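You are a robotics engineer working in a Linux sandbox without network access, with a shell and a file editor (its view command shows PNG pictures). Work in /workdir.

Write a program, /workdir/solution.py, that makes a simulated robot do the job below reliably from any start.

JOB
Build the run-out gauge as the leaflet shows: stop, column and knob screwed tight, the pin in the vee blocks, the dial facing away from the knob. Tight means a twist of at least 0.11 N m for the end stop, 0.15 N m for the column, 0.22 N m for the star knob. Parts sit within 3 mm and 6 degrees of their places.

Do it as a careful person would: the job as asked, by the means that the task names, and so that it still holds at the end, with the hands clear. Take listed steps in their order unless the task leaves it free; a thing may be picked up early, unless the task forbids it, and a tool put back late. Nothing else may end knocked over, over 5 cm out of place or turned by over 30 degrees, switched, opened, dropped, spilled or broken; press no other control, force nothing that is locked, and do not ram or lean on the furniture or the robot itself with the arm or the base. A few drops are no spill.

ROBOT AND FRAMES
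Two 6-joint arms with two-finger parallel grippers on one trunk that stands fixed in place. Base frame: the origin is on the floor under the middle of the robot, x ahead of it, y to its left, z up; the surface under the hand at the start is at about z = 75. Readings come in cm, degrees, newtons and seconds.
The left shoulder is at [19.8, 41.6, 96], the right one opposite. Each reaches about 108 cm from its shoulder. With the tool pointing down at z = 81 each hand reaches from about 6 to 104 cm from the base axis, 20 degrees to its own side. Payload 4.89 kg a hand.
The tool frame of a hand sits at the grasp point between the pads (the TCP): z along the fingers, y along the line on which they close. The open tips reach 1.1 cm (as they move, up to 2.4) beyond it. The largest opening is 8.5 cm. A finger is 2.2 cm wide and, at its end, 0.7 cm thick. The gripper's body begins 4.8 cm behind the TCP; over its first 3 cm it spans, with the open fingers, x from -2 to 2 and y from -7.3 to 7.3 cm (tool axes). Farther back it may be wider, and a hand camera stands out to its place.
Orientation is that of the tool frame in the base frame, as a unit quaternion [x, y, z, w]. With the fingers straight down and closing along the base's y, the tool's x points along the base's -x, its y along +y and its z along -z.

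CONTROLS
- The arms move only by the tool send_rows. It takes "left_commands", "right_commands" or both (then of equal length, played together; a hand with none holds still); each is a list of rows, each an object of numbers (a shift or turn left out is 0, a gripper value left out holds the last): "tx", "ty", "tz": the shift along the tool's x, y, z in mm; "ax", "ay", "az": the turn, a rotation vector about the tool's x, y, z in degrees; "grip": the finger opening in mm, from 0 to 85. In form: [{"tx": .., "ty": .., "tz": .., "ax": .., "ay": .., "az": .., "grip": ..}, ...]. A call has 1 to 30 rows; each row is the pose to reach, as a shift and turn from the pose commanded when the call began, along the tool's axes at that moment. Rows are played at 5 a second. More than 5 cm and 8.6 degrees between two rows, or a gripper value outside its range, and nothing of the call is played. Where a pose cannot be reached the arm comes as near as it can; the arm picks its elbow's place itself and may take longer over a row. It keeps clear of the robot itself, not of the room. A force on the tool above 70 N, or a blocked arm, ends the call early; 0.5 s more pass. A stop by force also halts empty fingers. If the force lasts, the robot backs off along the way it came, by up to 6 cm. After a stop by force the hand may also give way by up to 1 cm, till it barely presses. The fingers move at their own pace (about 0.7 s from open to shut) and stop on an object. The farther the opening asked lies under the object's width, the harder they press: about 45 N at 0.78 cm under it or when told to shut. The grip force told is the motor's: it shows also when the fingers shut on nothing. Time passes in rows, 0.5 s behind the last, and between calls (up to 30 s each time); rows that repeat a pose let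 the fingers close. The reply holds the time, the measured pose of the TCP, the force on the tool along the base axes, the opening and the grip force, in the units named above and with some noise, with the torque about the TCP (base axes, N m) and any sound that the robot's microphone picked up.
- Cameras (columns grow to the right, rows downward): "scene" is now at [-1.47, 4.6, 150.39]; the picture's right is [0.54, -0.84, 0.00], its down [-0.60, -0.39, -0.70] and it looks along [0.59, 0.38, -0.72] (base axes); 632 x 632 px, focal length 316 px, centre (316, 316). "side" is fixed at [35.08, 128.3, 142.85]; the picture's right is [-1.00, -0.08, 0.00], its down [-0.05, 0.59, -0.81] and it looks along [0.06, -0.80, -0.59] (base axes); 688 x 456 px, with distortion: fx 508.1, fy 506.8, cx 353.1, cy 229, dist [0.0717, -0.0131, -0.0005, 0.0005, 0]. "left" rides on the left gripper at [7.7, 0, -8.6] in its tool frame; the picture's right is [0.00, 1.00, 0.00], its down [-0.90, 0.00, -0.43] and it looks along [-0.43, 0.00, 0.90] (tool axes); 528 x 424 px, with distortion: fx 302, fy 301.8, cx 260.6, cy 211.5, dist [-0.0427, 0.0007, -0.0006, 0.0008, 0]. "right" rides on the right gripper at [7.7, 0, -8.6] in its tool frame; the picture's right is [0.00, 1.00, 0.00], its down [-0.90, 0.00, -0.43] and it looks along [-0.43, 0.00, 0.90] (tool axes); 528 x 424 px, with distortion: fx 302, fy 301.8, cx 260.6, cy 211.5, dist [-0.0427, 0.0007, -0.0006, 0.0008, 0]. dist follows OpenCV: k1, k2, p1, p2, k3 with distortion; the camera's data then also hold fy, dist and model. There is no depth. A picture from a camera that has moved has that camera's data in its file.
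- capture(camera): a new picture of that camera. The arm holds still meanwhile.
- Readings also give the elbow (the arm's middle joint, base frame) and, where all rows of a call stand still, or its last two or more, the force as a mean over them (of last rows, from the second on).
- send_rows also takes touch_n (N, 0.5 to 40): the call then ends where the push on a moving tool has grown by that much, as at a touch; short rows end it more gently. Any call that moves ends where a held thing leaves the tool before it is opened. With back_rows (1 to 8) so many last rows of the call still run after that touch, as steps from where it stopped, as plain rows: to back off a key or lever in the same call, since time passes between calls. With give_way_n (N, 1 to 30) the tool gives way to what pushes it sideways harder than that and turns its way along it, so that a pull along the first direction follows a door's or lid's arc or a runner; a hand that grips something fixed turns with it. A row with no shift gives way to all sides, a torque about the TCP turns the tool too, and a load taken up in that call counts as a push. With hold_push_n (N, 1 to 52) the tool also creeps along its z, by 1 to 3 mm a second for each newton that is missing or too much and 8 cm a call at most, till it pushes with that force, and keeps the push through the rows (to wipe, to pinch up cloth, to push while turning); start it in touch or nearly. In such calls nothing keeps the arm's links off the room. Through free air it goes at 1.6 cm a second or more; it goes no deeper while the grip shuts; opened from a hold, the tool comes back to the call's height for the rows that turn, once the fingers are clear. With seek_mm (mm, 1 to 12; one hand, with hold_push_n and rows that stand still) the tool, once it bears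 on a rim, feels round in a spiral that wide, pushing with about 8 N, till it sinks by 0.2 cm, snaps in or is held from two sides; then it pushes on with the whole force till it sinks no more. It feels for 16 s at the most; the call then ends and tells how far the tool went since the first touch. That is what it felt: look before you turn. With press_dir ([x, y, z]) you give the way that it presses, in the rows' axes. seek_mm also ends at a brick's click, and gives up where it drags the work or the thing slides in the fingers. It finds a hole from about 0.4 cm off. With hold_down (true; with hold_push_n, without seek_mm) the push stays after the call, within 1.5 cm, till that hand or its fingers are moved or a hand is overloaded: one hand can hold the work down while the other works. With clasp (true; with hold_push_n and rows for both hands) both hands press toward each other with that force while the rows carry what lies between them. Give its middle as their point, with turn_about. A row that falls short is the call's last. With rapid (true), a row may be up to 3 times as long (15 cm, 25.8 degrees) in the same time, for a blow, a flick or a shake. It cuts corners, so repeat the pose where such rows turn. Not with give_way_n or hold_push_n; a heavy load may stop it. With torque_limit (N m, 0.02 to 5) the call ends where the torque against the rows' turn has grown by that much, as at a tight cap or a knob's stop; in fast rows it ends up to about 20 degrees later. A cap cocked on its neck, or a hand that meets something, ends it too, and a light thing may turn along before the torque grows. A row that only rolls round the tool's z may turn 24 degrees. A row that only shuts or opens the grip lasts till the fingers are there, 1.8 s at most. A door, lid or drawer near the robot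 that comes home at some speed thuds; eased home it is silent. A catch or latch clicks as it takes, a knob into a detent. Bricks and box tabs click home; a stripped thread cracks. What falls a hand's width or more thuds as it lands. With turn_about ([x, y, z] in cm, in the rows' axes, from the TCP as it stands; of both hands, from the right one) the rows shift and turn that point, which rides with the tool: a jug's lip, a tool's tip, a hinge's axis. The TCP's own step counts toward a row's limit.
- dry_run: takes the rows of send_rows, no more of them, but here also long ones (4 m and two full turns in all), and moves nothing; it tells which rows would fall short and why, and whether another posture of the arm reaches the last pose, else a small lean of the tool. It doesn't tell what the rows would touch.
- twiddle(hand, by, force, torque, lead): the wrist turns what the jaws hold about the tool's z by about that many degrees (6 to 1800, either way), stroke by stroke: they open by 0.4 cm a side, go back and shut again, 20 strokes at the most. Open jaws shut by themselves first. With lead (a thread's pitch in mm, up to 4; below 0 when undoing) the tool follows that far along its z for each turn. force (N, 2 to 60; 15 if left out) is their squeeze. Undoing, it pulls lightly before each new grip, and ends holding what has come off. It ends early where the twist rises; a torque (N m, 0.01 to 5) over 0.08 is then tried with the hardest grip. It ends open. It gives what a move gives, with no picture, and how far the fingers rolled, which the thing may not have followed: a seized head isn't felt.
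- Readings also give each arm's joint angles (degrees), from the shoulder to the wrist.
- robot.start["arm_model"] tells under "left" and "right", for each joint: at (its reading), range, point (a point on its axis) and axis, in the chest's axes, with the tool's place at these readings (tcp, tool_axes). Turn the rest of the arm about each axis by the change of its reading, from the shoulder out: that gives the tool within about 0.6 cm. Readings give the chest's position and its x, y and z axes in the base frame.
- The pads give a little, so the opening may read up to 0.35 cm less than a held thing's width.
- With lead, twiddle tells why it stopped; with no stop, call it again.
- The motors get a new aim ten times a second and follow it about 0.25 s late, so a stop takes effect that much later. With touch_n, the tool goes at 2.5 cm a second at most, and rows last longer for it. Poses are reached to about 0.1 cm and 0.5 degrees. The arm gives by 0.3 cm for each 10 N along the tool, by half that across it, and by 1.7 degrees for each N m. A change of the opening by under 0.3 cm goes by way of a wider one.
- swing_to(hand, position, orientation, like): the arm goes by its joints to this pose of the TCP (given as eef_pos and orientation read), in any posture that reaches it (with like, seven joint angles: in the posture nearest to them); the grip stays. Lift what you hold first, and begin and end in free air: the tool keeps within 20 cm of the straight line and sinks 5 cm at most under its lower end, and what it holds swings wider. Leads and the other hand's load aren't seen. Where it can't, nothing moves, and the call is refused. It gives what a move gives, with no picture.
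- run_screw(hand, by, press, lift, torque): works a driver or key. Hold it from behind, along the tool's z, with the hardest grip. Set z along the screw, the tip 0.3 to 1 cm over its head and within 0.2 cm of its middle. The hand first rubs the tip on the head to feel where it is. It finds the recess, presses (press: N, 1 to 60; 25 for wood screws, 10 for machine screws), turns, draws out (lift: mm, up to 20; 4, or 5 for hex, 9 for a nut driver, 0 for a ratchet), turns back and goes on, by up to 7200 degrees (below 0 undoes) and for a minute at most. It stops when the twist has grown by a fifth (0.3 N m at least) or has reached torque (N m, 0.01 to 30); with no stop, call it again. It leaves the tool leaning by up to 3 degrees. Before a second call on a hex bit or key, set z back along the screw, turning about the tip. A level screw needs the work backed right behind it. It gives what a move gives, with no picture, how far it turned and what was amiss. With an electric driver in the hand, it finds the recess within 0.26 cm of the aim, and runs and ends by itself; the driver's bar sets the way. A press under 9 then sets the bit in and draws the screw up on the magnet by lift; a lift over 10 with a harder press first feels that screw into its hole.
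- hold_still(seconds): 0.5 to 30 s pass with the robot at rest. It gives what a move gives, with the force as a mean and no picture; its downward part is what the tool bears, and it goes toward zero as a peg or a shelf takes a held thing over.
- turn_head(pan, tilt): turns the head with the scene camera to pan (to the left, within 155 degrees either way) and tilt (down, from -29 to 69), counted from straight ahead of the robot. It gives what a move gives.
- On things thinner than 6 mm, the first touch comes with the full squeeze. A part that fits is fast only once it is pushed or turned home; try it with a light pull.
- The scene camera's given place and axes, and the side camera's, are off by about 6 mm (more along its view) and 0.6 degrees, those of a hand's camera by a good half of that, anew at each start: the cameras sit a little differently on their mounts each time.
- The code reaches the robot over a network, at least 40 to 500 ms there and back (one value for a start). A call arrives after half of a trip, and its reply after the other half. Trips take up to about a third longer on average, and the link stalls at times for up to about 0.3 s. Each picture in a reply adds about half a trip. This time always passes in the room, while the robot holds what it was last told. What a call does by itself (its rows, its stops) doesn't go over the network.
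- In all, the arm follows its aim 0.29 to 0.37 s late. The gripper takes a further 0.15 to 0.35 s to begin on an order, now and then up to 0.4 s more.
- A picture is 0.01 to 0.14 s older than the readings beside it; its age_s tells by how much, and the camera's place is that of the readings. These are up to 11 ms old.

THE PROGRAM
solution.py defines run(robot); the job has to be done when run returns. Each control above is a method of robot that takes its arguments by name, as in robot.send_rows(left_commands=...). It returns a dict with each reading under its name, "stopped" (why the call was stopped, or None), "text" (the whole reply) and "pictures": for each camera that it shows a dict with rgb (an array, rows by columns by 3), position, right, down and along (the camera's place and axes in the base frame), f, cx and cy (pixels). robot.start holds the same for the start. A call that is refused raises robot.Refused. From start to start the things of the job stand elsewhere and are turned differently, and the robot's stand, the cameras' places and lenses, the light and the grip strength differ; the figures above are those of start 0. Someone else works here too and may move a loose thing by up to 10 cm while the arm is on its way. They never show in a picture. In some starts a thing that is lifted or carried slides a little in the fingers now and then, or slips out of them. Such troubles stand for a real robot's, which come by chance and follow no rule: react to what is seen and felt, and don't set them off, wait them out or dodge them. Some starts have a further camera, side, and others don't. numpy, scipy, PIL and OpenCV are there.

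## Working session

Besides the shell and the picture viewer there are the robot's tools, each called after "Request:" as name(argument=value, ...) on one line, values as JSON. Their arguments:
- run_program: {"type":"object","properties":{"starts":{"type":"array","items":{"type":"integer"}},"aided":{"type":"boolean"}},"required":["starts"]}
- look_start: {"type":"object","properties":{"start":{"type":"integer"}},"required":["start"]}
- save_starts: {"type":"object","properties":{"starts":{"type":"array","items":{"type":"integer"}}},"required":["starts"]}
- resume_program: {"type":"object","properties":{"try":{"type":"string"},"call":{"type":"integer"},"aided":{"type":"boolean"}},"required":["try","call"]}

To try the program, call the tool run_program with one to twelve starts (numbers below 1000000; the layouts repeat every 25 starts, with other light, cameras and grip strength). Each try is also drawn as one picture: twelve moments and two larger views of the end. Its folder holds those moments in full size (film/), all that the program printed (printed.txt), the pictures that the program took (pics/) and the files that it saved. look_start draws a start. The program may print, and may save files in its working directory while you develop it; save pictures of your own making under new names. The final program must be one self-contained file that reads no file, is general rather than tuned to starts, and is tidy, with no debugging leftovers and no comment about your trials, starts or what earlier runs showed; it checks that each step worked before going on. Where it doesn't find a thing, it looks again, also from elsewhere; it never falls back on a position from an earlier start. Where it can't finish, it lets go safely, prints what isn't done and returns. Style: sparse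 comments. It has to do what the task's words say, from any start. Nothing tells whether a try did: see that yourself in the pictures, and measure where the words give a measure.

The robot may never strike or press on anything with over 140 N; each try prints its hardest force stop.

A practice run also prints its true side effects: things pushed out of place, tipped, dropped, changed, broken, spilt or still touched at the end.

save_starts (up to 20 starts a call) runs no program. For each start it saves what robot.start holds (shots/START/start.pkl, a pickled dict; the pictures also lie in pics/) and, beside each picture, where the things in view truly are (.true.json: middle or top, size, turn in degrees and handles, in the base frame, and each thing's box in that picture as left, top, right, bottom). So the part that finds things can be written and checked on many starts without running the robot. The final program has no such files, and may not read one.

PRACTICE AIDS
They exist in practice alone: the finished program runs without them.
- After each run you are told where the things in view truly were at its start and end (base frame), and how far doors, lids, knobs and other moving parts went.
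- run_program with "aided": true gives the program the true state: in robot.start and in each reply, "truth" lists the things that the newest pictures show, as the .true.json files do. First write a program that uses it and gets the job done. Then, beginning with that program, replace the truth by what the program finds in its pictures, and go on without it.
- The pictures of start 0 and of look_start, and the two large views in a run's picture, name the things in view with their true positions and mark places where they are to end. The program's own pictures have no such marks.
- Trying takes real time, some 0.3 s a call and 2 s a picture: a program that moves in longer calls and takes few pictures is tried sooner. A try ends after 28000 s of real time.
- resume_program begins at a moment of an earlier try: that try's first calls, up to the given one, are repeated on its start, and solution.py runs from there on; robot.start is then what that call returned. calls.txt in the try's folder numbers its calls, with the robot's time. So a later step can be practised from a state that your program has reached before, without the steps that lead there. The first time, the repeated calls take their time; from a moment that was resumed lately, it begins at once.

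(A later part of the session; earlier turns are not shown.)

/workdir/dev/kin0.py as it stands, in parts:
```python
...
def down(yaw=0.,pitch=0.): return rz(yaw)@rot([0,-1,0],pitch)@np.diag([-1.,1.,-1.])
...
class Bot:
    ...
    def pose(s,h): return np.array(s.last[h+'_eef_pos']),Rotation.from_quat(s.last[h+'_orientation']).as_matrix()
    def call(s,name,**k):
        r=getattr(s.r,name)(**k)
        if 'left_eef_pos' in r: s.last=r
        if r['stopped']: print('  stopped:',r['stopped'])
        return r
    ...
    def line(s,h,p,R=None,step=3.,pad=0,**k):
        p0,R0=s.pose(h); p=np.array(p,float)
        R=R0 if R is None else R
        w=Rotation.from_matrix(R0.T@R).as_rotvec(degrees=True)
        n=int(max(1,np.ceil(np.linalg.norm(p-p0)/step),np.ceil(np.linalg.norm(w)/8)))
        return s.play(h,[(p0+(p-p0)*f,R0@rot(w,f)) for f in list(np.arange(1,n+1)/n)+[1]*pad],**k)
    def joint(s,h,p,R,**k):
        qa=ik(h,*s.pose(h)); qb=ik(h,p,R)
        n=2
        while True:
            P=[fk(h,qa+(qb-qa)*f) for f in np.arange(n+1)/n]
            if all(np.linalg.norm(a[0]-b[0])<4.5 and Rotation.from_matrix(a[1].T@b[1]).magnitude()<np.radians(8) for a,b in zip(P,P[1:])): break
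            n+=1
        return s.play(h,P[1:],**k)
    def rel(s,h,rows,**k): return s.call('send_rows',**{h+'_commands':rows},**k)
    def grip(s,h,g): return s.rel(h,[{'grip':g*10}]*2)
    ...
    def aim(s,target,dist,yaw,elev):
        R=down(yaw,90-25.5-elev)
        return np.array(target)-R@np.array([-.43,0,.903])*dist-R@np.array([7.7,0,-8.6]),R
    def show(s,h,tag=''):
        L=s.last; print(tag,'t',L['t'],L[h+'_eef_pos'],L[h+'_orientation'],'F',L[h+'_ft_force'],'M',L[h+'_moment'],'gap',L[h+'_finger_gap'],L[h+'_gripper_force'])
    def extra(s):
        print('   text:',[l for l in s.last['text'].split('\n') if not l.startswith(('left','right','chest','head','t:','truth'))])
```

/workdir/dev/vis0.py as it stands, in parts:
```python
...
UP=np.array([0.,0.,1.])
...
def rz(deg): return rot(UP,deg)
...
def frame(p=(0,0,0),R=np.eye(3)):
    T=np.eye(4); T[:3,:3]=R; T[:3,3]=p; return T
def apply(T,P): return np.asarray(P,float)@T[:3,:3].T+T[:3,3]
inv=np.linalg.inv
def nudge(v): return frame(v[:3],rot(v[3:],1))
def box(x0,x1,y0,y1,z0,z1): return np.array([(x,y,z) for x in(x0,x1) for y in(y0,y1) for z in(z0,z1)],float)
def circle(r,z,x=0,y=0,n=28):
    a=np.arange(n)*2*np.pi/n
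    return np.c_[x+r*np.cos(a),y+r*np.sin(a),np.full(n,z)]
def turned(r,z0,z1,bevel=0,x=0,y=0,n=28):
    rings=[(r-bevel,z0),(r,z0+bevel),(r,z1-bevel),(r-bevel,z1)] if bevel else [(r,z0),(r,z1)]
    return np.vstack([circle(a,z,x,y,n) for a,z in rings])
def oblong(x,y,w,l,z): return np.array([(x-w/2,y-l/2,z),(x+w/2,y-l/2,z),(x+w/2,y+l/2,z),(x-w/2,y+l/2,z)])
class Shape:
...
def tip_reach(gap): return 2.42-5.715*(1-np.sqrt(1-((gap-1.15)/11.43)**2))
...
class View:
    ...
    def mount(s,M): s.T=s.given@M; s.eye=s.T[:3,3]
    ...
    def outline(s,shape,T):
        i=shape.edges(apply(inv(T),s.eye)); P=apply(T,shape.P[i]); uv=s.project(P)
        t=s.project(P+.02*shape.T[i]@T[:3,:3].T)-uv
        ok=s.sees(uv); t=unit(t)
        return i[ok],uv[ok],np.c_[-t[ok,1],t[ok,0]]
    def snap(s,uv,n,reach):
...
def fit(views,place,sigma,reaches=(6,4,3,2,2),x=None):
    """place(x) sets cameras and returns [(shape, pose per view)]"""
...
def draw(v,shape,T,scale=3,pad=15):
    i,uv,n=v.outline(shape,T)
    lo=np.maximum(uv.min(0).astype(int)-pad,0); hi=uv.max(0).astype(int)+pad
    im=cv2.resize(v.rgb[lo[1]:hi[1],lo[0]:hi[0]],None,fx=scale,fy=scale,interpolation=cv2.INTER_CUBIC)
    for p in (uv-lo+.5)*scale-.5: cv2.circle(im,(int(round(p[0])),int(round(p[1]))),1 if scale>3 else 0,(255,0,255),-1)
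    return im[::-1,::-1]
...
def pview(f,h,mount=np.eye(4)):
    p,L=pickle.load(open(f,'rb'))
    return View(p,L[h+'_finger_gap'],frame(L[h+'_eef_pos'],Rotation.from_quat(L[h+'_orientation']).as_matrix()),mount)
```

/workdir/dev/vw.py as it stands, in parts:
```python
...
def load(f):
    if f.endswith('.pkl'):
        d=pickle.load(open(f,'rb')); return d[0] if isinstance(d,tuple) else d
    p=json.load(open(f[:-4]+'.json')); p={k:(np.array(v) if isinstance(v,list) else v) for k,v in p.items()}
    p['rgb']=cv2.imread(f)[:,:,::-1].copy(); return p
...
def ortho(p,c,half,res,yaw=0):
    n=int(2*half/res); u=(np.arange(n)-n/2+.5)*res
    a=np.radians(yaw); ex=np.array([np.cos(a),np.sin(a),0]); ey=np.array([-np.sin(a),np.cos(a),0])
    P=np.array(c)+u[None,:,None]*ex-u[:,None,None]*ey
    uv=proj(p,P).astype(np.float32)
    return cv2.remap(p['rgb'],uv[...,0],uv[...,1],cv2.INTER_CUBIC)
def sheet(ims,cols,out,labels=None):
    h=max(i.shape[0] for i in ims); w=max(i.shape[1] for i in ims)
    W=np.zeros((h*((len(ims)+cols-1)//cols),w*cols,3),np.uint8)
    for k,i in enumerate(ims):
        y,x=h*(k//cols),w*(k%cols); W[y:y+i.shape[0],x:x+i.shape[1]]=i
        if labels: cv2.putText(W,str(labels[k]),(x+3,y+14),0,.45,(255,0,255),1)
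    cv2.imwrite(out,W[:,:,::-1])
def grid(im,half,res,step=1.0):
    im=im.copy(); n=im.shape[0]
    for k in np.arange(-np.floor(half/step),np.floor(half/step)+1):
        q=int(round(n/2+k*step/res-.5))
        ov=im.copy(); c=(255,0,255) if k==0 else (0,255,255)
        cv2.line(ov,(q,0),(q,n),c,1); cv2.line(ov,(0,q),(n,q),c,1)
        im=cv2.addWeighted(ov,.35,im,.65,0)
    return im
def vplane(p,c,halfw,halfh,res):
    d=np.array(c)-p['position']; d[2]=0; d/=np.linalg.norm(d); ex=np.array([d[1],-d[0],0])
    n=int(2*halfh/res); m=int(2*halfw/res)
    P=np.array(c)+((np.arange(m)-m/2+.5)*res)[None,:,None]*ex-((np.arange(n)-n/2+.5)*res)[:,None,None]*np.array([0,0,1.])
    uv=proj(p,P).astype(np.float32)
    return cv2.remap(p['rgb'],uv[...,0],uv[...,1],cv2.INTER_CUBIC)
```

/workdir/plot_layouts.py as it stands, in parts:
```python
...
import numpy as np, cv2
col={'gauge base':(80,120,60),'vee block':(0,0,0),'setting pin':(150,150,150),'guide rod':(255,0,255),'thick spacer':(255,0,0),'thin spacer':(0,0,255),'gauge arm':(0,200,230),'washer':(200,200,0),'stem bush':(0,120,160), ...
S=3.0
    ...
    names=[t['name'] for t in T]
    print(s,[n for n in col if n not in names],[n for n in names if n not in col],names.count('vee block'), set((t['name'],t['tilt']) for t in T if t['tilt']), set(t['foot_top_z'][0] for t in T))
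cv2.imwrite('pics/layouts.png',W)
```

```bash
cd /workdir; cat > dev/t_geo.py <<'E'
import sys; sys.path.insert(0,'/workdir')
from dev.vis0 import *
from dev.vw import sheet
np.set_printoptions(suppress=True,linewidth=150)
V=[pview(f'runs/006_start5/cal{k}.pkl','left') for k in range(7)]+[pview(f'runs/005_start5/gauge_base{k}.pkl','left') for k in range(3)]
tiny=[box(0,.01,0,.01,-5,-4.99)]
def slab(w,l,h,b): return np.r_[box(-w,w,-l+b,l-b,b,h-b),box(-w+b,w-b,-l,l,b,h-b),box(-w+b,w-b,-l+b,l-b,0,h)]
plate=Shape([slab(7.5,8.5,2.4,.1)],pitch=.25)
ring=Shape(tiny,[(circle(.7,0),UP)],.15); slot=Shape(tiny,[(oblong(0,0,1.2,3.8,0),UP)],.15)
s8=Shape([turned(.38,0,1.3,.08,n=12)]); s6=Shape([turned(.29,0,1.,.06,n=12)])
D=lambda p,s: frame(p,np.diag(s))
M0=nudge(np.array([-.3,-.13,-.1,.2,0,-.2]))
def feats(g):
    H=2.4
    return [(plate,D([0,0,-g[1]],[1,1,(H+g[1])/2.4])),(ring,D([0,6.1+g[2],H+g[0]],[1+g[3]/1.4]*2+[1])),
       (slot,D([1.7+g[4],-4.7+g[5],H+g[0]],[1+g[6]/1.2,1+g[7]/3.8,1])),(slot,D([-1.7-g[4],-4.7+g[5],H+g[0]],[1+g[6]/1.2,1+g[7]/3.8,1])),
       (s8,D([0,1.8+g[8],H],[1,1,1+g[9]/1.3])),(s6,D([-3.6+g[10],-4.7+g[11],H],[1,1,1+g[12]]))]
T0=frame([58.67,8.3,75],rz(-51.4))
for v in V: v.mount(M0)
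X=[np.zeros(6) for v in V]; g=np.zeros(13)
for it in range(4):
    F=feats(g)
    for k,v in enumerate(V):
        X[k],r,w=fit([v],lambda x:[(v,s,T0@nudge(x)@A) for s,A in F],[1,1,1,3,3,3],(8,5,3,2) if it==0 else (3,2),X[k])
        if it==3: print(k,X[k].round(2),np.median(np.abs(r)).round(2))
    g,r,w=fit(V,lambda g:[(v,s,T0@nudge(x)@A) for v,x in zip(V,X) for s,A in feats(g)],[.3]*13,(3,2),g)
    print(dict(zip('dz dH ry rd sx sy sw sl cy ch ex ey eh'.split(),map(float,g.round(3)))))
ims=[]
for k in (4,5):
    v=V[k]; im=cv2.resize(v.rgb,None,fx=3.5,fy=3.5,interpolation=cv2.INTER_CUBIC)
    for s,A in feats(g):
        for p in (v.outline(s,T0@nudge(X[k])@A)[1]+.5)*3.5-.5: cv2.circle(im,(int(round(p[0])),int(round(p[1]))),1,(255,0,255),-1)
    ims.append(im[300:1000,380:1420][::-1,::-1])
sheet(ims,2,'pics/a.png')
E
python3 dev/t_geo.py
```

```text
{'dz': -0.047, 'dH': -0.019, 'ry': 0.014, 'rd': 0.021, 'sx': 0.005, 'sy': -0.139, 'sw': 0.022, 'sl': 0.071, 'cy': -0.059, 'ch': -0.168, 'ex': 0.069, 'ey': -0.054, 'eh': -0.278}
{'dz': -0.083, 'dH': -0.042, 'ry': 0.019, 'rd': 0.03, 'sx': 0.01, 'sy': -0.167, 'sw': 0.026, 'sl': 0.077, 'cy': -0.065, 'ch': -0.173, 'ex': 0.065, 'ey': -0.089, 'eh': -0.214}
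{'dz': -0.119, 'dH': -0.074, 'ry': 0.024, 'rd': 0.034, 'sx': 0.012, 'sy': -0.182, 'sw': 0.026, 'sl': 0.08, 'cy': -0.057, 'ch': -0.181, 'ex': 0.06, 'ey': -0.098, 'eh': -0.163}
0 [ 0.06  0.12 -0.28  0.24 -0.48 -0.04] 0.27
1 [-0.12  0.08 -0.28  0.31  0.19  0.  ] 0.28
2 [ 0.16 -0.09 -0.27  0.02 -0.37  0.02] 0.36
3 [-0.11 -0.18 -0.41 -0.4   1.48  0.18] 0.32
4 [-0.03  0.23 -0.17 -0.61  0.12  0.05] 0.34
5 [ 0.15  0.05 -0.11  0.22  0.56  0.12] 0.36
6 [-0.08 -0.02 -0.1  -0.83  0.13  0.07] 0.38
7 [-0.19 -0.04 -0.42 -0.67  3.2   0.07] 0.34
8 [-0.01  0.02 -0.1  -0.18  0.26  0.02] 0.28
9 [-0.03  0.25 -0.17 -0.71  0.08  0.09] 0.34
{'dz': -0.136, 'dH': -0.104, 'ry': 0.027, 'rd': 0.038, 'sx': 0.015, 'sy': -0.186, 'sw': 0.029, 'sl': 0.07, 'cy': -0.052, 'ch': -0.182, 'ex': 0.059, 'ey': -0.101, 'eh': -0.147}
```

View /workdir/pics/a.png

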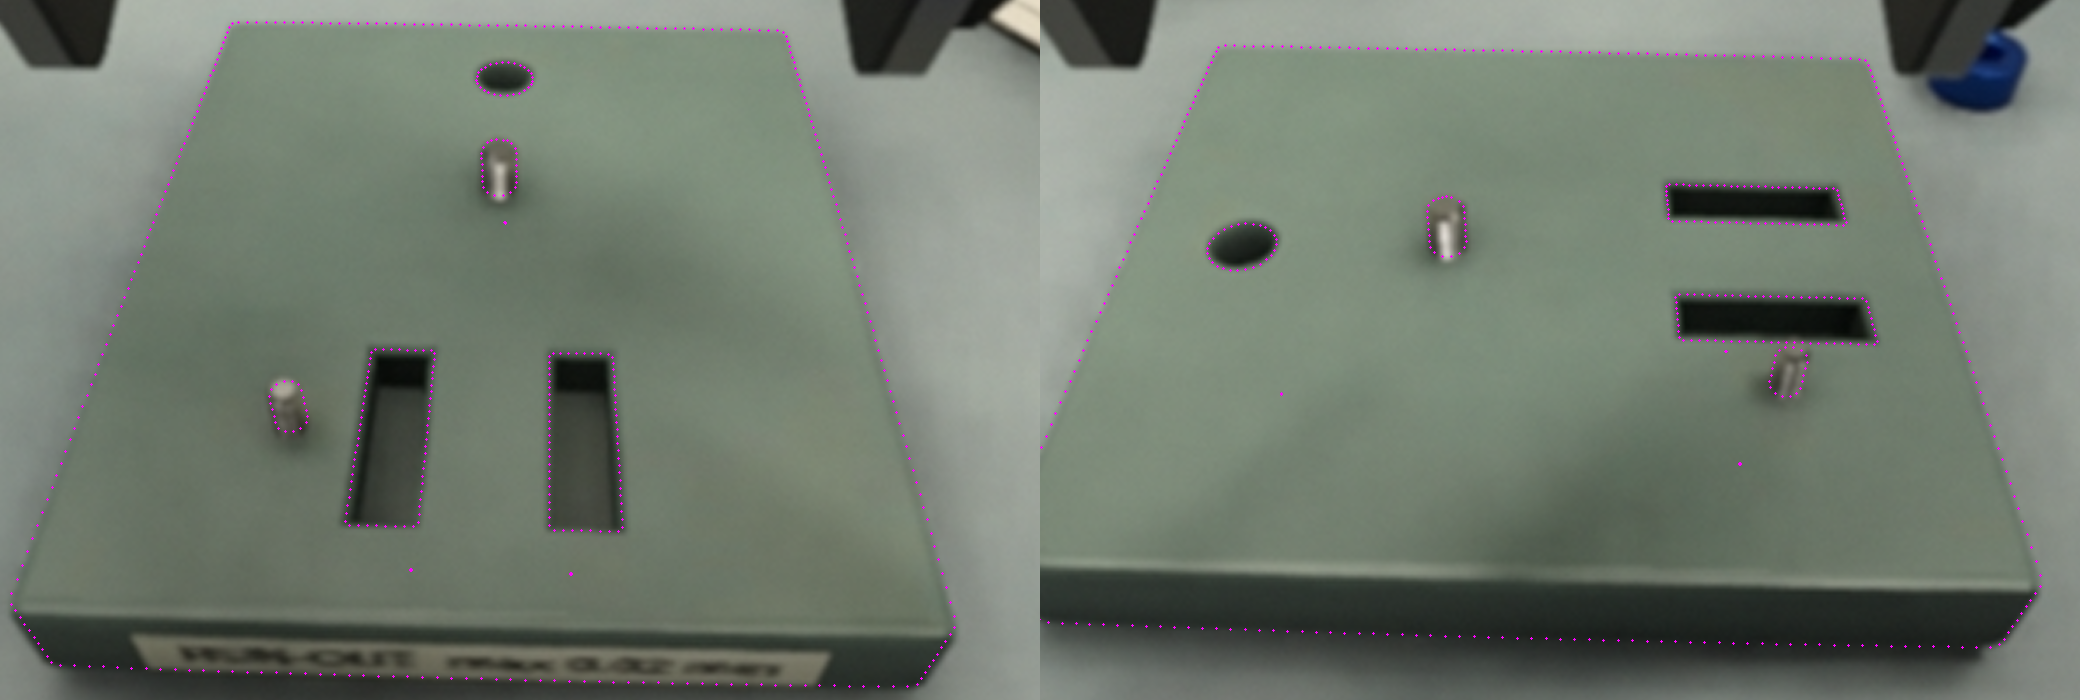

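```bash
cd /workdir; cat > dev/t_side.py <<'E'
import sys; sys.path.insert(0,'/workdir')
from dev.vw import *
D='runs/005_start5/'
ims=[]
for f,c in [('column1',[36.7,19.8,79]),('end_stop1',[36.4,6.2,79]),('stem_bush1',[41.8,2.7,79]),('star_knob1',[45.4,-30.1,79]),('thick_spacer1',[55.1,-6.9,79])]:
    ims.append(grid(vplane(load(D+f+'.pkl'),c,5,5,.0125),5,.0125,.5)[:,210:590])
sheet(ims,5,'pics/a.png')
ims=[]
for f,c,y in [('dial_indicator0',[45.9,-18.7,75.8],-8),('vee_block0',[47.8,24.5,79.2],92),('setting_pin0',[52.4,27.9,75.6],22),('star_knob0',[45.4,-30.1,77.5],129)]:
    im=grid(ortho(load(D+f+'.pkl'),c,5,.0125,y),5,.0125,.5)
    ims.append(im[200:600] if f[0]!='s' or f[1]=='t' else im[200:600])
sheet(ims,2,'pics/b.png')
E
python3 dev/t_side.py
```

```text
(no output)
```

View /workdir/pics/a.png

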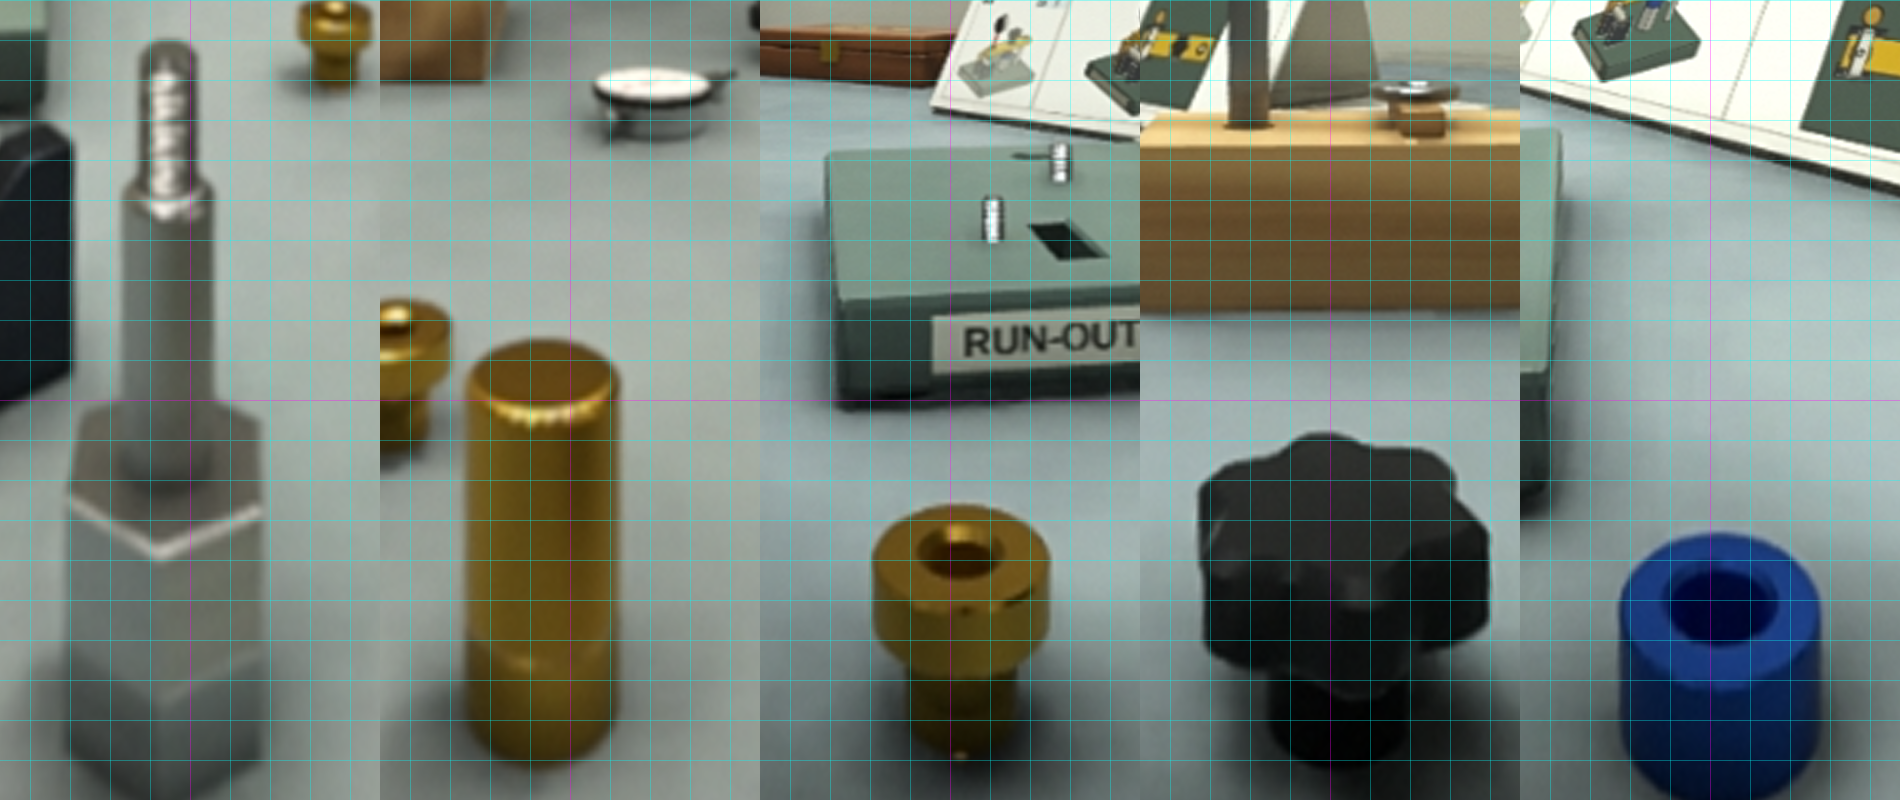

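View /workdir/pics/b.png

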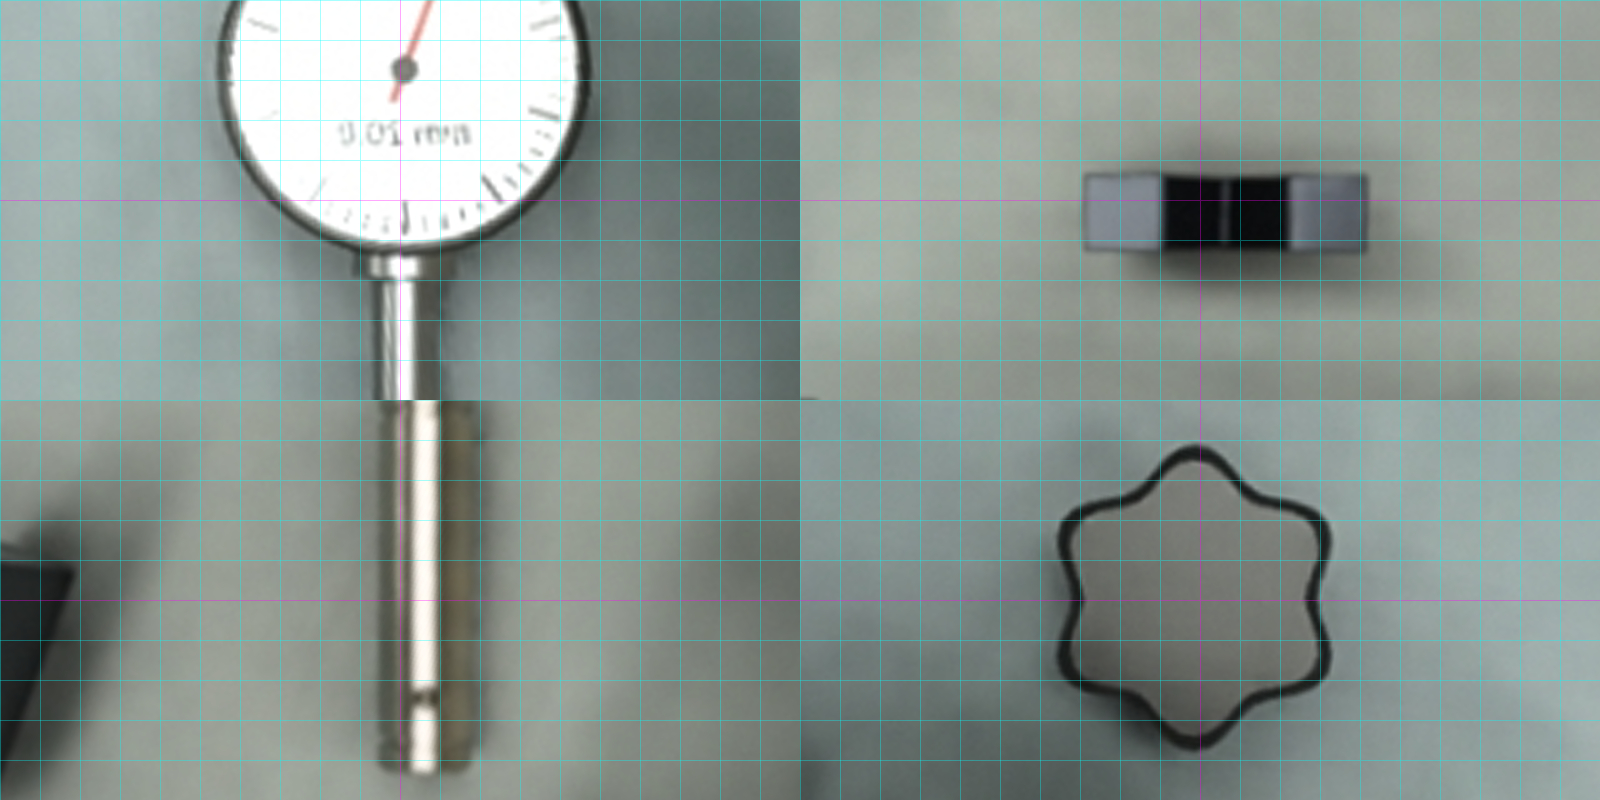

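```bash
cd /workdir; cat > dev/exp0.py <<'E'
exec(open('/workdir/dev/kin0.py').read())
exec(open('/workdir/dev/vis0.py').read())
np.set_printoptions(suppress=True,precision=2,linewidth=150)
DECK=2.4
def disc_y(r,y0,y1,z,bevel=0): return turned(r,y0,y1,bevel)[:,[0,2,1]]+[0,0,z]
def lobes(): 
    return [np.r_[turned(.5,1.5,2.7,.1,0,1.35,12),turned(.5,1.5,2.7,.1,0,-1.35,12),box(-1.05,1.05,-.01,.01,1.55,2.65)]@rz(a).T for a in(0,60,120)]
MARKS=Shape([box(-7.4,7.4,-8.4,8.4,.2,DECK)],[(l,UP) for l in (circle(.72,DECK,0,6.15),oblong(1.71,-4.85,1.23,3.86,DECK),oblong(-1.71,-4.85,1.23,3.86,DECK))],.12)
MARKS.sharp&=(np.abs(MARKS.P[:,:2])<[7,8]).all(1); MARKS.N1[~MARKS.sharp]=MARKS.N2[~MARKS.sharp]=UP
def vee(s): return np.array([(x,s*y,z) for x in(-.5,.5) for y,z in((0,0),(1.8,0),(1.8,4.2),(.8,4.2),(0,3.4))])
SH={'end stop':Shape([turned(1,0,4.2,.1)]),
 'column':Shape([turned(1.386,0,3.2,n=6)@rz(30).T,turned(.6,3.1,6.6,.08,n=16),turned(.38,6.5,8.3,.08,n=12)]),
 'vee block':Shape([vee(1),vee(-1),box(-.5,.5,-1.7,1.7,0,3.4)*[1,1,1]]),
 'guide rod':Shape([turned(.6,0,8.5,.1,n=20)]),
 'setting pin':Shape([disc_y(.6,-2.4,2.4,.6,.05)]),
 'thick spacer':Shape([turned(1.24,0,1.4)],[(circle(.7,1.4),UP)]),
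 'thin spacer':Shape([turned(1.24,0,1.)],[(circle(.7,1.),UP)]),
 'washer':Shape([turned(1.28,0,.4)],[(circle(.5,.4),UP)]),
 'gauge arm':Shape([box(-1.5,1.5,-7,7,0,1.2)],[(circle(r,1.2,0,y),UP) for r,y in((.7,5.4),(.66,1.1),(.76,-5.4))]),
 'stem bush':Shape([turned(1.1,1.2,2.),turned(.69,0,1.3,.08,n=20)],[(circle(.54,2.),UP)]),
 'star knob':Shape(lobes()+[turned(.85,0,1.6,n=20)]),
 'dial indicator':Shape([turned(2.2,0,1.6),disc_y(.4,-4.9,-2,.8),disc_y(.2,-6.3,-4.8,.8),disc_y(.3,2,2.8,.8)])}
class X(Bot):
    M={'left':np.eye(4),'right':np.eye(4)}
    def view(s,h,name=None):
        s.call('hold_still',seconds=.5); p=s.snap(h,name)
        return View(p,s.last[h+'_finger_gap'],frame(*s.pose(h)),s.M[h])
    def hop(s,h,p,R,z=93,**k):
        p0,R0=s.pose(h)
        if p0[2]<z-.5: s.line(h,[p0[0],p0[1],z])
        s.joint(h,np.r_[p[:2],max(z,p[2])],R,**k); s.line(h,p,R)
    def exact(s,h,p,R,tol=.04):
        for i in range(6):
            s.line(h,p,R,pad=1); e=s.pose(h)[0]-p
            if np.hypot(*e[:2])<tol: break
        print('   exact',i,e)
    def calib(s,h,T0):
        V=[]
        for k,(y,yaw,el,d) in enumerate([(-4,0,64.5,17),(3,-90,64.5,19),(-4,-160,64.5,17),(3,90,64.5,19),(-4,80,64.5,16),(0,40,45,20),(0,-70,45,20),(-2,-10,85,18)]):
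            s.joint(h,*s.aim(apply(T0,[0,y,DECK]),d,yaw,el)); V.append(s.view(h,'cal%s%d'%(h,k)))
        def place(x):
            M=nudge(x[4:]); T=T0@nudge(np.r_[x[:3],0,0,x[3]])
            for v in V: v.mount(M)
            return [(v,MARKS,T) for v in V]
        x,r,w=fit(V,place,[1,1,1,3,.4,.4,.4,.5,.5,.5],(12,8,6,4,3,2,2)); print('cal',x,np.median(np.abs(r)))
        s.M[h]=nudge(x[4:]); return place(x)[0][2]
    def locate(s,h,t,yaws=(-45,45),z=None,off=(0,0,0)):
        T0=frame(np.r_[t['centre'][:2],t['foot_top_z'][0]],rz(t['yaw']))@frame(off); V=[]
        for k,yaw in enumerate(yaws):
            p,R=s.aim(t['centre'],21,yaw,64.5)
            if k==0: s.hop(h,p,R,grip=8.5)
            else: s.joint(h,p,R)
            V.append(s.view(h))
        pl=lambda x:[(v,SH[t['name']],T0@nudge(np.r_[x[:2],0,0,0,x[2]])) for v in V]
        x,r,w=fit(V,pl,[1,1,3],(4,3,2,2)); print(t['name'],'fit',x,np.median(np.abs(r)))
        cv2.imwrite('fit_%s.png'%t['name'].replace(' ','_'),np.ascontiguousarray(draw(*pl(x)[0],scale=4)[:,:,::-1]))
        return pl(x)[0][2]
    def pick(s,h,T,tip,width,yaw,off=(0,0)):
        p=apply(T,[*off,tip+tip_reach(width)]); R=down(yaw)
        s.hop(h,p+[0,0,6],R,z=88,grip=width+1.4); s.line(h,p+[0,0,.5],R); s.exact(h,p,R)
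        s.grip(h,0); s.show(h,'grip'); G=inv(frame(*s.pose(h)))@T
        s.line(h,p+[0,0,10],R); s.show(h,'lifted')
        return G
    def say(s,h,tag): s.show(h,tag); s.extra()
def tr(robot):
    T={}
    for t in robot.start['truth']: T.setdefault(t['name'],[]).append(t)
    return T
E
cat > solution.py <<'E'
exec(open('/workdir/dev/exp0.py').read())
def run(robot):
    b=X(robot); h='left'; T=tr(robot)
    b.joint('right',[45,-40,102],down())
    t=T['gauge base'][0]; B=b.calib(h,frame([*t['centre'][:2],75],rz(t['yaw']))); print(B)
    pickle.dump((b.M,B,T),open('state.pkl','wb'))
    P=b.locate(h,T['end stop'][0],(-90,0))
    G=b.pick(h,P,2.2,2.0,-40); b.view(h,'held_stop')
    R=down(-40); p=apply(B,[-3.58,-4.85,DECK+1.5])-R@G[:3,3]
    b.hop(h,p+[0,0,1],R,z=90); b.exact(h,p,R); b.view(h,'over_stop')
    print('deck z for tcp',p[2]-1.5)
    b.line(h,p-[0,0,1.2],R,step=.1,touch_n=4); b.say(h,'touch')
    b.rel(h,[{}]*3,hold_push_n=8,seek_mm=4); b.say(h,'seek'); b.view(h,'seek_stop')
    for i in range(4):
        b.call('twiddle',hand=h,by=1440,lead=1.0,torque=.15); b.say(h,'twiddle')
        if 'twist' in b.last['text'] : break
    b.view(h,'end_stop')
E
```

```text
(no output)
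```

Request:
run_program(starts=[5], aided=true)

```text
start 5: the program ran to its end; ended at 190 s after 59 calls; force stops 0; side effects: none; picture: runs/007_start5/film.png
truly, at the start (base frame, cm): gauge base middle [58.6, 8.3, 76.8], turned -51.0 degrees; vee block middle [47.8, 24.5, 77.1], turned 2.0 degrees; vee block middle [42.2, 17.4, 77.1], turned -21.0 degrees; setting pin middle [52.4, 27.9, 75.6], turned 22.0 degrees; guide rod middle [58.7, -19.8, 79.6], turned -59.0 degrees; thick spacer middle [55.1, -6.9, 75.7], turned -60.0 degrees; thin spacer middle [36.9, -23.5, 75.5], turned 10.0 degrees; gauge arm middle [64.1, 36.7, 75.6], turned 165.0 degrees; washer middle [61.1, -24.0, 80.4], turned -59.0 degrees; stem bush middle [41.8, 2.7, 76.0], turned 128.0 degrees; dial indicator middle [45.9, -18.7, 75.8], turned -8.0 degrees; end stop middle [36.4, 6.2, 77.1], turned 112.0 degrees; column middle [36.7, 19.8, 79.1], turned 88.0 degrees; star knob middle [45.4, -30.1, 76.3], turned 129.0 degrees; outer plate middle [66.0, 57.4, 77.0], turned 0.0 degrees; parts holder middle [61.5, -24.6, 77.6], turned -59.0 degrees
truly, at the end (base frame, cm): gauge base middle [58.6, 8.4, 76.8], turned -51.0 degrees; vee block middle [47.8, 24.5, 77.1], turned 2.0 degrees; vee block middle [42.2, 17.4, 77.1], turned -21.0 degrees; setting pin middle [52.4, 27.9, 75.6], turned 22.0 degrees; guide rod middle [58.7, -19.8, 79.6], turned -59.0 degrees; thick spacer middle [55.1, -6.9, 75.7], turned -60.0 degrees; thin spacer middle [36.9, -23.5, 75.5], turned 10.0 degrees; gauge arm middle [64.1, 36.7, 75.6], turned 165.0 degrees; washer middle [61.1, -24.0, 80.4], turned -59.0 degrees; stem bush middle [41.8, 2.7, 76.0], turned 128.0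 degrees; dial indicator middle [45.9, -18.7, 75.8], turned -8.0 degrees; end stop middle [52.7, 8.1, 79.6], turned 121.0 degrees; column middle [36.7, 19.8, 79.1], turned 88.0 degrees; star knob middle [45.4, -30.1, 76.3], turned 129.0 degrees; parts holder middle [61.5, -24.6, 77.6], turned -59.0 degrees; leaflet middle [88.5, 7.4, 88.3], turned -107.0 degrees
cal [ 0.04  0.04  0.05 -0.19 -0.36 -0.17 -0.32 -0.05  0.06 -0.42] 0.5916752295438017
[[ 0.63  0.78  0.   58.65]
 [-0.78  0.63  0.    8.29]
 [ 0.    0.    1.   75.05]
 [ 0.    0.    0.    1.  ]]
end stop fit [-0.03  0.    0.32] 0.264286789385917
   exact 1 [-0.03  0.03  0.05]
grip t 58.8 [36.37, 6.2, 79.65] [0.344, 0.939, 0.004, 0.001] F [0.1, 0.0, -0.7] M [-0.02, 0.03, 0.0] gap 1.99 39.7
lifted t 60.5 [36.25, 6.07, 89.68] [0.344, 0.939, -0.001, 0.001] F [0.0, -0.6, -1.0] M [-0.01, 0.03, 0.0] gap 1.99 39.7
   exact 2 [ 0.03 -0.   -0.01]
deck z for tcp 82.1001379128423
  stopped: stopped in row 8 (left hand): the force on the tool changed by as much as was asked; the commanded pose now lies on the row's line, as far along as the tool got
touch t 71.6 [52.65, 8.12, 83.13] [0.343, 0.939, -0.001, 0.001] F [2.2, -0.5, -0.6] M [-0.06, -0.06, 0.0] gap 1.99 39.8
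   text: ["stopped in row 8 (left hand): the force on the tool changed by as much as was asked; the commanded pose now lies on the row's line, as far along as the tool got"]
  stopped: stopped in row 3 (left hand): it sank and bears again, or is held from two sides; the commanded pose is now the measured one
seek t 77.5 [52.67, 8.07, 82.59] [0.344, 0.939, -0.001, -0.001] F [-0.7, -0.9, 1.5] M [0.04, 0.11, -0.02] gap 1.99 40.6
   text: ['the left tool went since the first touch: [0.02, 0.0, 0.0]', 'stopped in row 3 (left hand): it sank and bears again, or is held from two sides; the commanded pose is now the measured one']
twiddle t 144.0 [52.63, 8.05, 82.25] [0.996, 0.091, -0.002, 0.0] F [0.4, 0.4, -0.3] M [0.02, -0.03, 0.01] gap 2.99 0.1
   text: ['fingers rolled: 1030.0', 'strokes: 7']
  stopped: the twist at the wrist rose to the torque asked for
twiddle t 189.2 [52.69, 8.07, 82.13] [0.282, 0.959, -0.004, -0.002] F [-0.2, 1.0, 0.1] M [0.0, -0.02, -0.02] gap 2.99 0.1
   text: ['fingers rolled: 382.0', 'strokes: 5', 'stopped: the twist at the wrist rose to the torque asked for']
```

```bash
cd /workdir; cat > dev/t_geo.py <<'E'
import sys; sys.path.insert(0,'/workdir')
from dev.vis0 import *
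from dev.vw import sheet,load
np.set_printoptions(suppress=True,linewidth=150)
V=[pview(f'runs/007_start5/calleft{k}.pkl','left') for k in range(8)]
tiny=[box(0,.01,0,.01,-5,-4.99)]
ring=Shape(tiny,[(circle(.7,0),UP)],.1); slot=Shape(tiny,[(oblong(0,0,1.2,3.8,0),UP)],.1)
s8=Shape(tiny,[(circle(.33,0,n=14),UP)],.1); s6=Shape(tiny,[(circle(.25,0,n=14),UP)],.1)
D=lambda p,s: frame(p,np.diag(s))
def place(x):
    M=nudge(x[4:10]); T=frame([58.65+x[0],8.3+x[1],75],rz(-51.2+x[3])); H=2.5+x[2]; g=x[10:]
    for v in V: v.mount(M)
    F=[(ring,D([0,6.1+g[0],H],[1+g[1]/1.4]*2+[1])),
       (slot,D([1.7+g[2],-4.85,H],[1+g[3]/1.2,1+g[4]/3.8,1])),(slot,D([-1.7-g[2],-4.85,H],[1+g[3]/1.2,1+g[4]/3.8,1])),
       (s8,D([0,1.75+g[5],3.7+g[6]],[1,1,1])),(s6,D([-3.55+g[7],-4.85+g[8],3.5+g[9]],[1,1,1]))]
    return [(v,s,T@A) for v in V for s,A in F]
x,r,w=fit(V,place,[1,1,1,3,.4,.4,.4,.5,.5,.5]+[.3]*10,(6,4,3,2,2,2),np.r_[0,0,0,0,-.36,-.17,-.32,0,0,-.4,np.zeros(10)])
print(x[:10].round(3),np.sqrt((w*r*r).sum()/w.sum()).round(2),np.median(np.abs(r)).round(2))
print(dict(zip('ry rd sx sw sl cy ch ex ey eh'.split(),map(float,x[10:].round(3)))))
S=place(x); ims=[]
for k,v in enumerate(V):
    def pl(y): return [(v,s,nudge(np.r_[y[:2],0,0,0,0])@T) for u,s,T in S[5*k:5*k+3]]
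    y,r,w=fit([v],pl,[1,1],(2,2)); print(k,y.round(3),np.median(np.abs(r)).round(2))
    im=cv2.resize(v.rgb,None,fx=3,fy=3,interpolation=cv2.INTER_CUBIC)
    for u,s,T in S[5*k:5*k+5]:
        for p in (v.outline(s,T)[1]+.5)*3-.5: cv2.circle(im,(int(round(p[0])),int(round(p[1]))),0,(255,0,255),-1)
    if k in(0,4,5): ims.append(im[300:900,480:1140][::-1,::-1])
ims+=[cv2.resize(load(f'runs/007_start5/{n}.pkl')['rgb'][100:400,100:430][::-1,::-1],None,fx=2,fy=2) for n in('held_stop','over_stop','end_stop')]
sheet(ims,3,'pics/a.png')
E
python3 dev/t_geo.py
```

```text
[ 0.082  0.055  0.001  0.208 -0.37  -0.146 -0.108 -0.002  0.093 -0.533] 0.67 0.35
{'ry': -0.186, 'rd': 0.023, 'sx': -0.009, 'sw': 0.068, 'sl': 0.062, 'cy': -0.122, 'ch': -0.011, 'ex': 0.101, 'ey': -0.023, 'eh': 0.154}
0 [-0.022  0.01 ] 0.26
1 [-0.012 -0.001] 0.4
2 [-0.005 -0.01 ] 0.3
3 [-0.003  0.002] 0.24
4 [0.008 0.001] 0.22
5 [ 0.012 -0.002] 0.28
6 [ 0.007 -0.001] 0.47
7 [0.004 0.002] 0.21
```

View /workdir/pics/a.png

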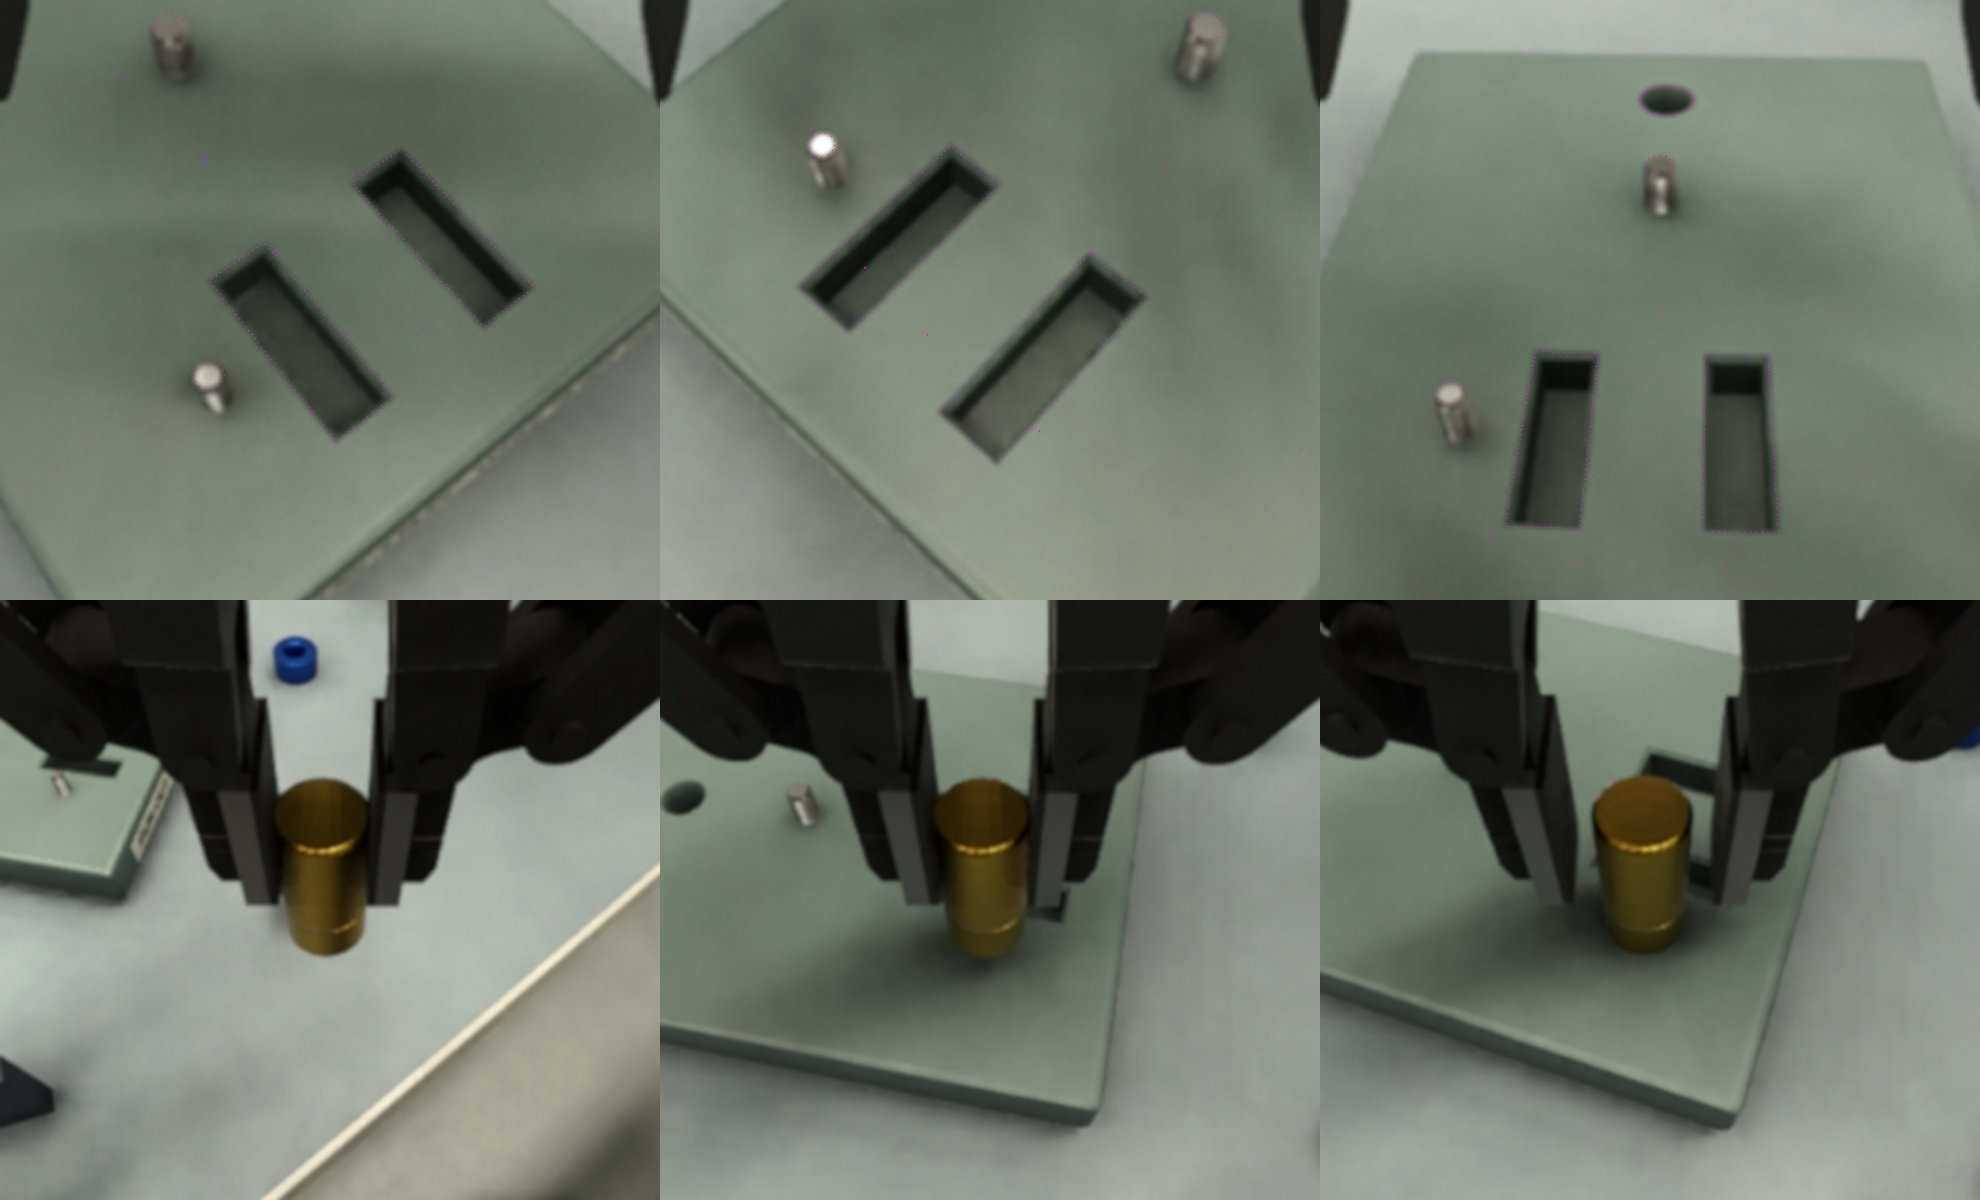

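```bash
cd /workdir; sed -i 's/^DECK=2.4/DECK=2.5/; s/circle(.72,DECK,0,6.15),oblong(1.71,-4.85,1.23,3.86,DECK),oblong(-1.71,-4.85,1.23,3.86,DECK)/circle(.71,DECK,0,6.0),oblong(1.7,-4.8,1.26,3.86,DECK),oblong(-1.7,-4.8,1.26,3.86,DECK)/' dev/exp0.py
cat >> dev/exp0.py <<'E'
def state(b):
    M,B,T=pickle.load(open('/workdir/runs/007_start5/state.pkl','rb'))
    V=[pview(f'/workdir/runs/007_start5/calleft{k}.pkl','left') for k in range(8)]; T0=B.copy(); T0[2,3]=75
    def place(x):
        M=nudge(x[4:]); T=T0@nudge(np.r_[x[:3],0,0,x[3]])
        for v in V: v.mount(M)
        return [(v,MARKS,T) for v in V]
    x,r,w=fit(V,place,[1,1,1,3,.4,.4,.4,.5,.5,.5],(12,8,6,4,3,2,2)); print('cal',x,np.median(np.abs(r)))
    b.M['left']=nudge(x[4:]); return place(x)[0][2],T
def yaw_of(T): return np.degrees(np.arctan2(T[1,0],T[0,0]))
def put(b,h,B,G,xyz,R,name,hover,drop,z=92):
    p=apply(B,xyz)-R@G[:3,3]
    b.hop(h,p+[0,0,hover+1],R,z=z); b.exact(h,p+[0,0,hover],R); b.view(h,'over_'+name)
    print('goal tcp',p)
    b.line(h,p+[0,0,drop],R,step=.1,touch_n=4); b.say(h,'touch')
    return p
E
cat > solution.py <<'E'
exec(open('/workdir/dev/exp0.py').read())
def run(robot):
    b=X(robot); h='left'; B,T=state(b); by=yaw_of(B)
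    b.grip(h,0); b.call('hold_still',seconds=1); b.show(h,'grip')
    for i in range(4):
        b.rel(h,[{'az':1.5},{'az':3}]); b.call('hold_still',seconds=1); b.show(h,'turn')
    b.grip(h,3.4); b.line(h,b.pose(h)[0]+[0,0,10])
    b.joint('right',[25,-80,108],down(-60))
    P=b.locate(h,T['column'][0],(-90,0))
    G=b.pick(h,P,1.6,2.4,yaw_of(P)-90); b.view(h,'held_column')
    put(b,h,B,G,[0,1.7,DECK],down(0),'column',1.6,.3,z=93)
    b.rel(h,[{}]*3,hold_push_n=8,seek_mm=4); b.say(h,'seek')
    for i in range(4):
        r=b.call('twiddle',hand=h,by=1800,lead=1.25,torque=.22); b.say(h,'twiddle')
        if r['stopped']: break
    b.view(h,'end_column')
    b.line(h,b.pose(h)[0]+[0,0,10])
    t=T['guide rod'][0]; P=b.locate(h,t,(-60,30))
    G=b.pick(h,P,6.7,1.2,-59); b.view(h,'held_rod')
    put(b,h,B,G,[0,6,DECK],down(by+90),'rod',.4,-2.5,z=96)
    b.rel(h,[{}]*3,hold_push_n=8); b.say(h,'push')
    b.grip(h,2.4); b.view(h,'end_rod'); b.line(h,b.pose(h)[0]+[0,0,8])
    for t,x in zip(T['vee block'],(-1.7,1.7)):
        P=b.locate(h,t,(-60,30))
        G=b.pick(h,P,2.6,3.6,yaw_of(P)); b.view(h,'held_vee')
        put(b,h,B,G,[x,-4.8,DECK],down(by),'vee',.4,-2.,z=93)
        b.rel(h,[{}]*3,hold_push_n=8); b.say(h,'push')
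        b.grip(h,4.6); b.view(h,'end_vee'); b.line(h,b.pose(h)[0]+[0,0,8])
E
```

```text
(no output)
```

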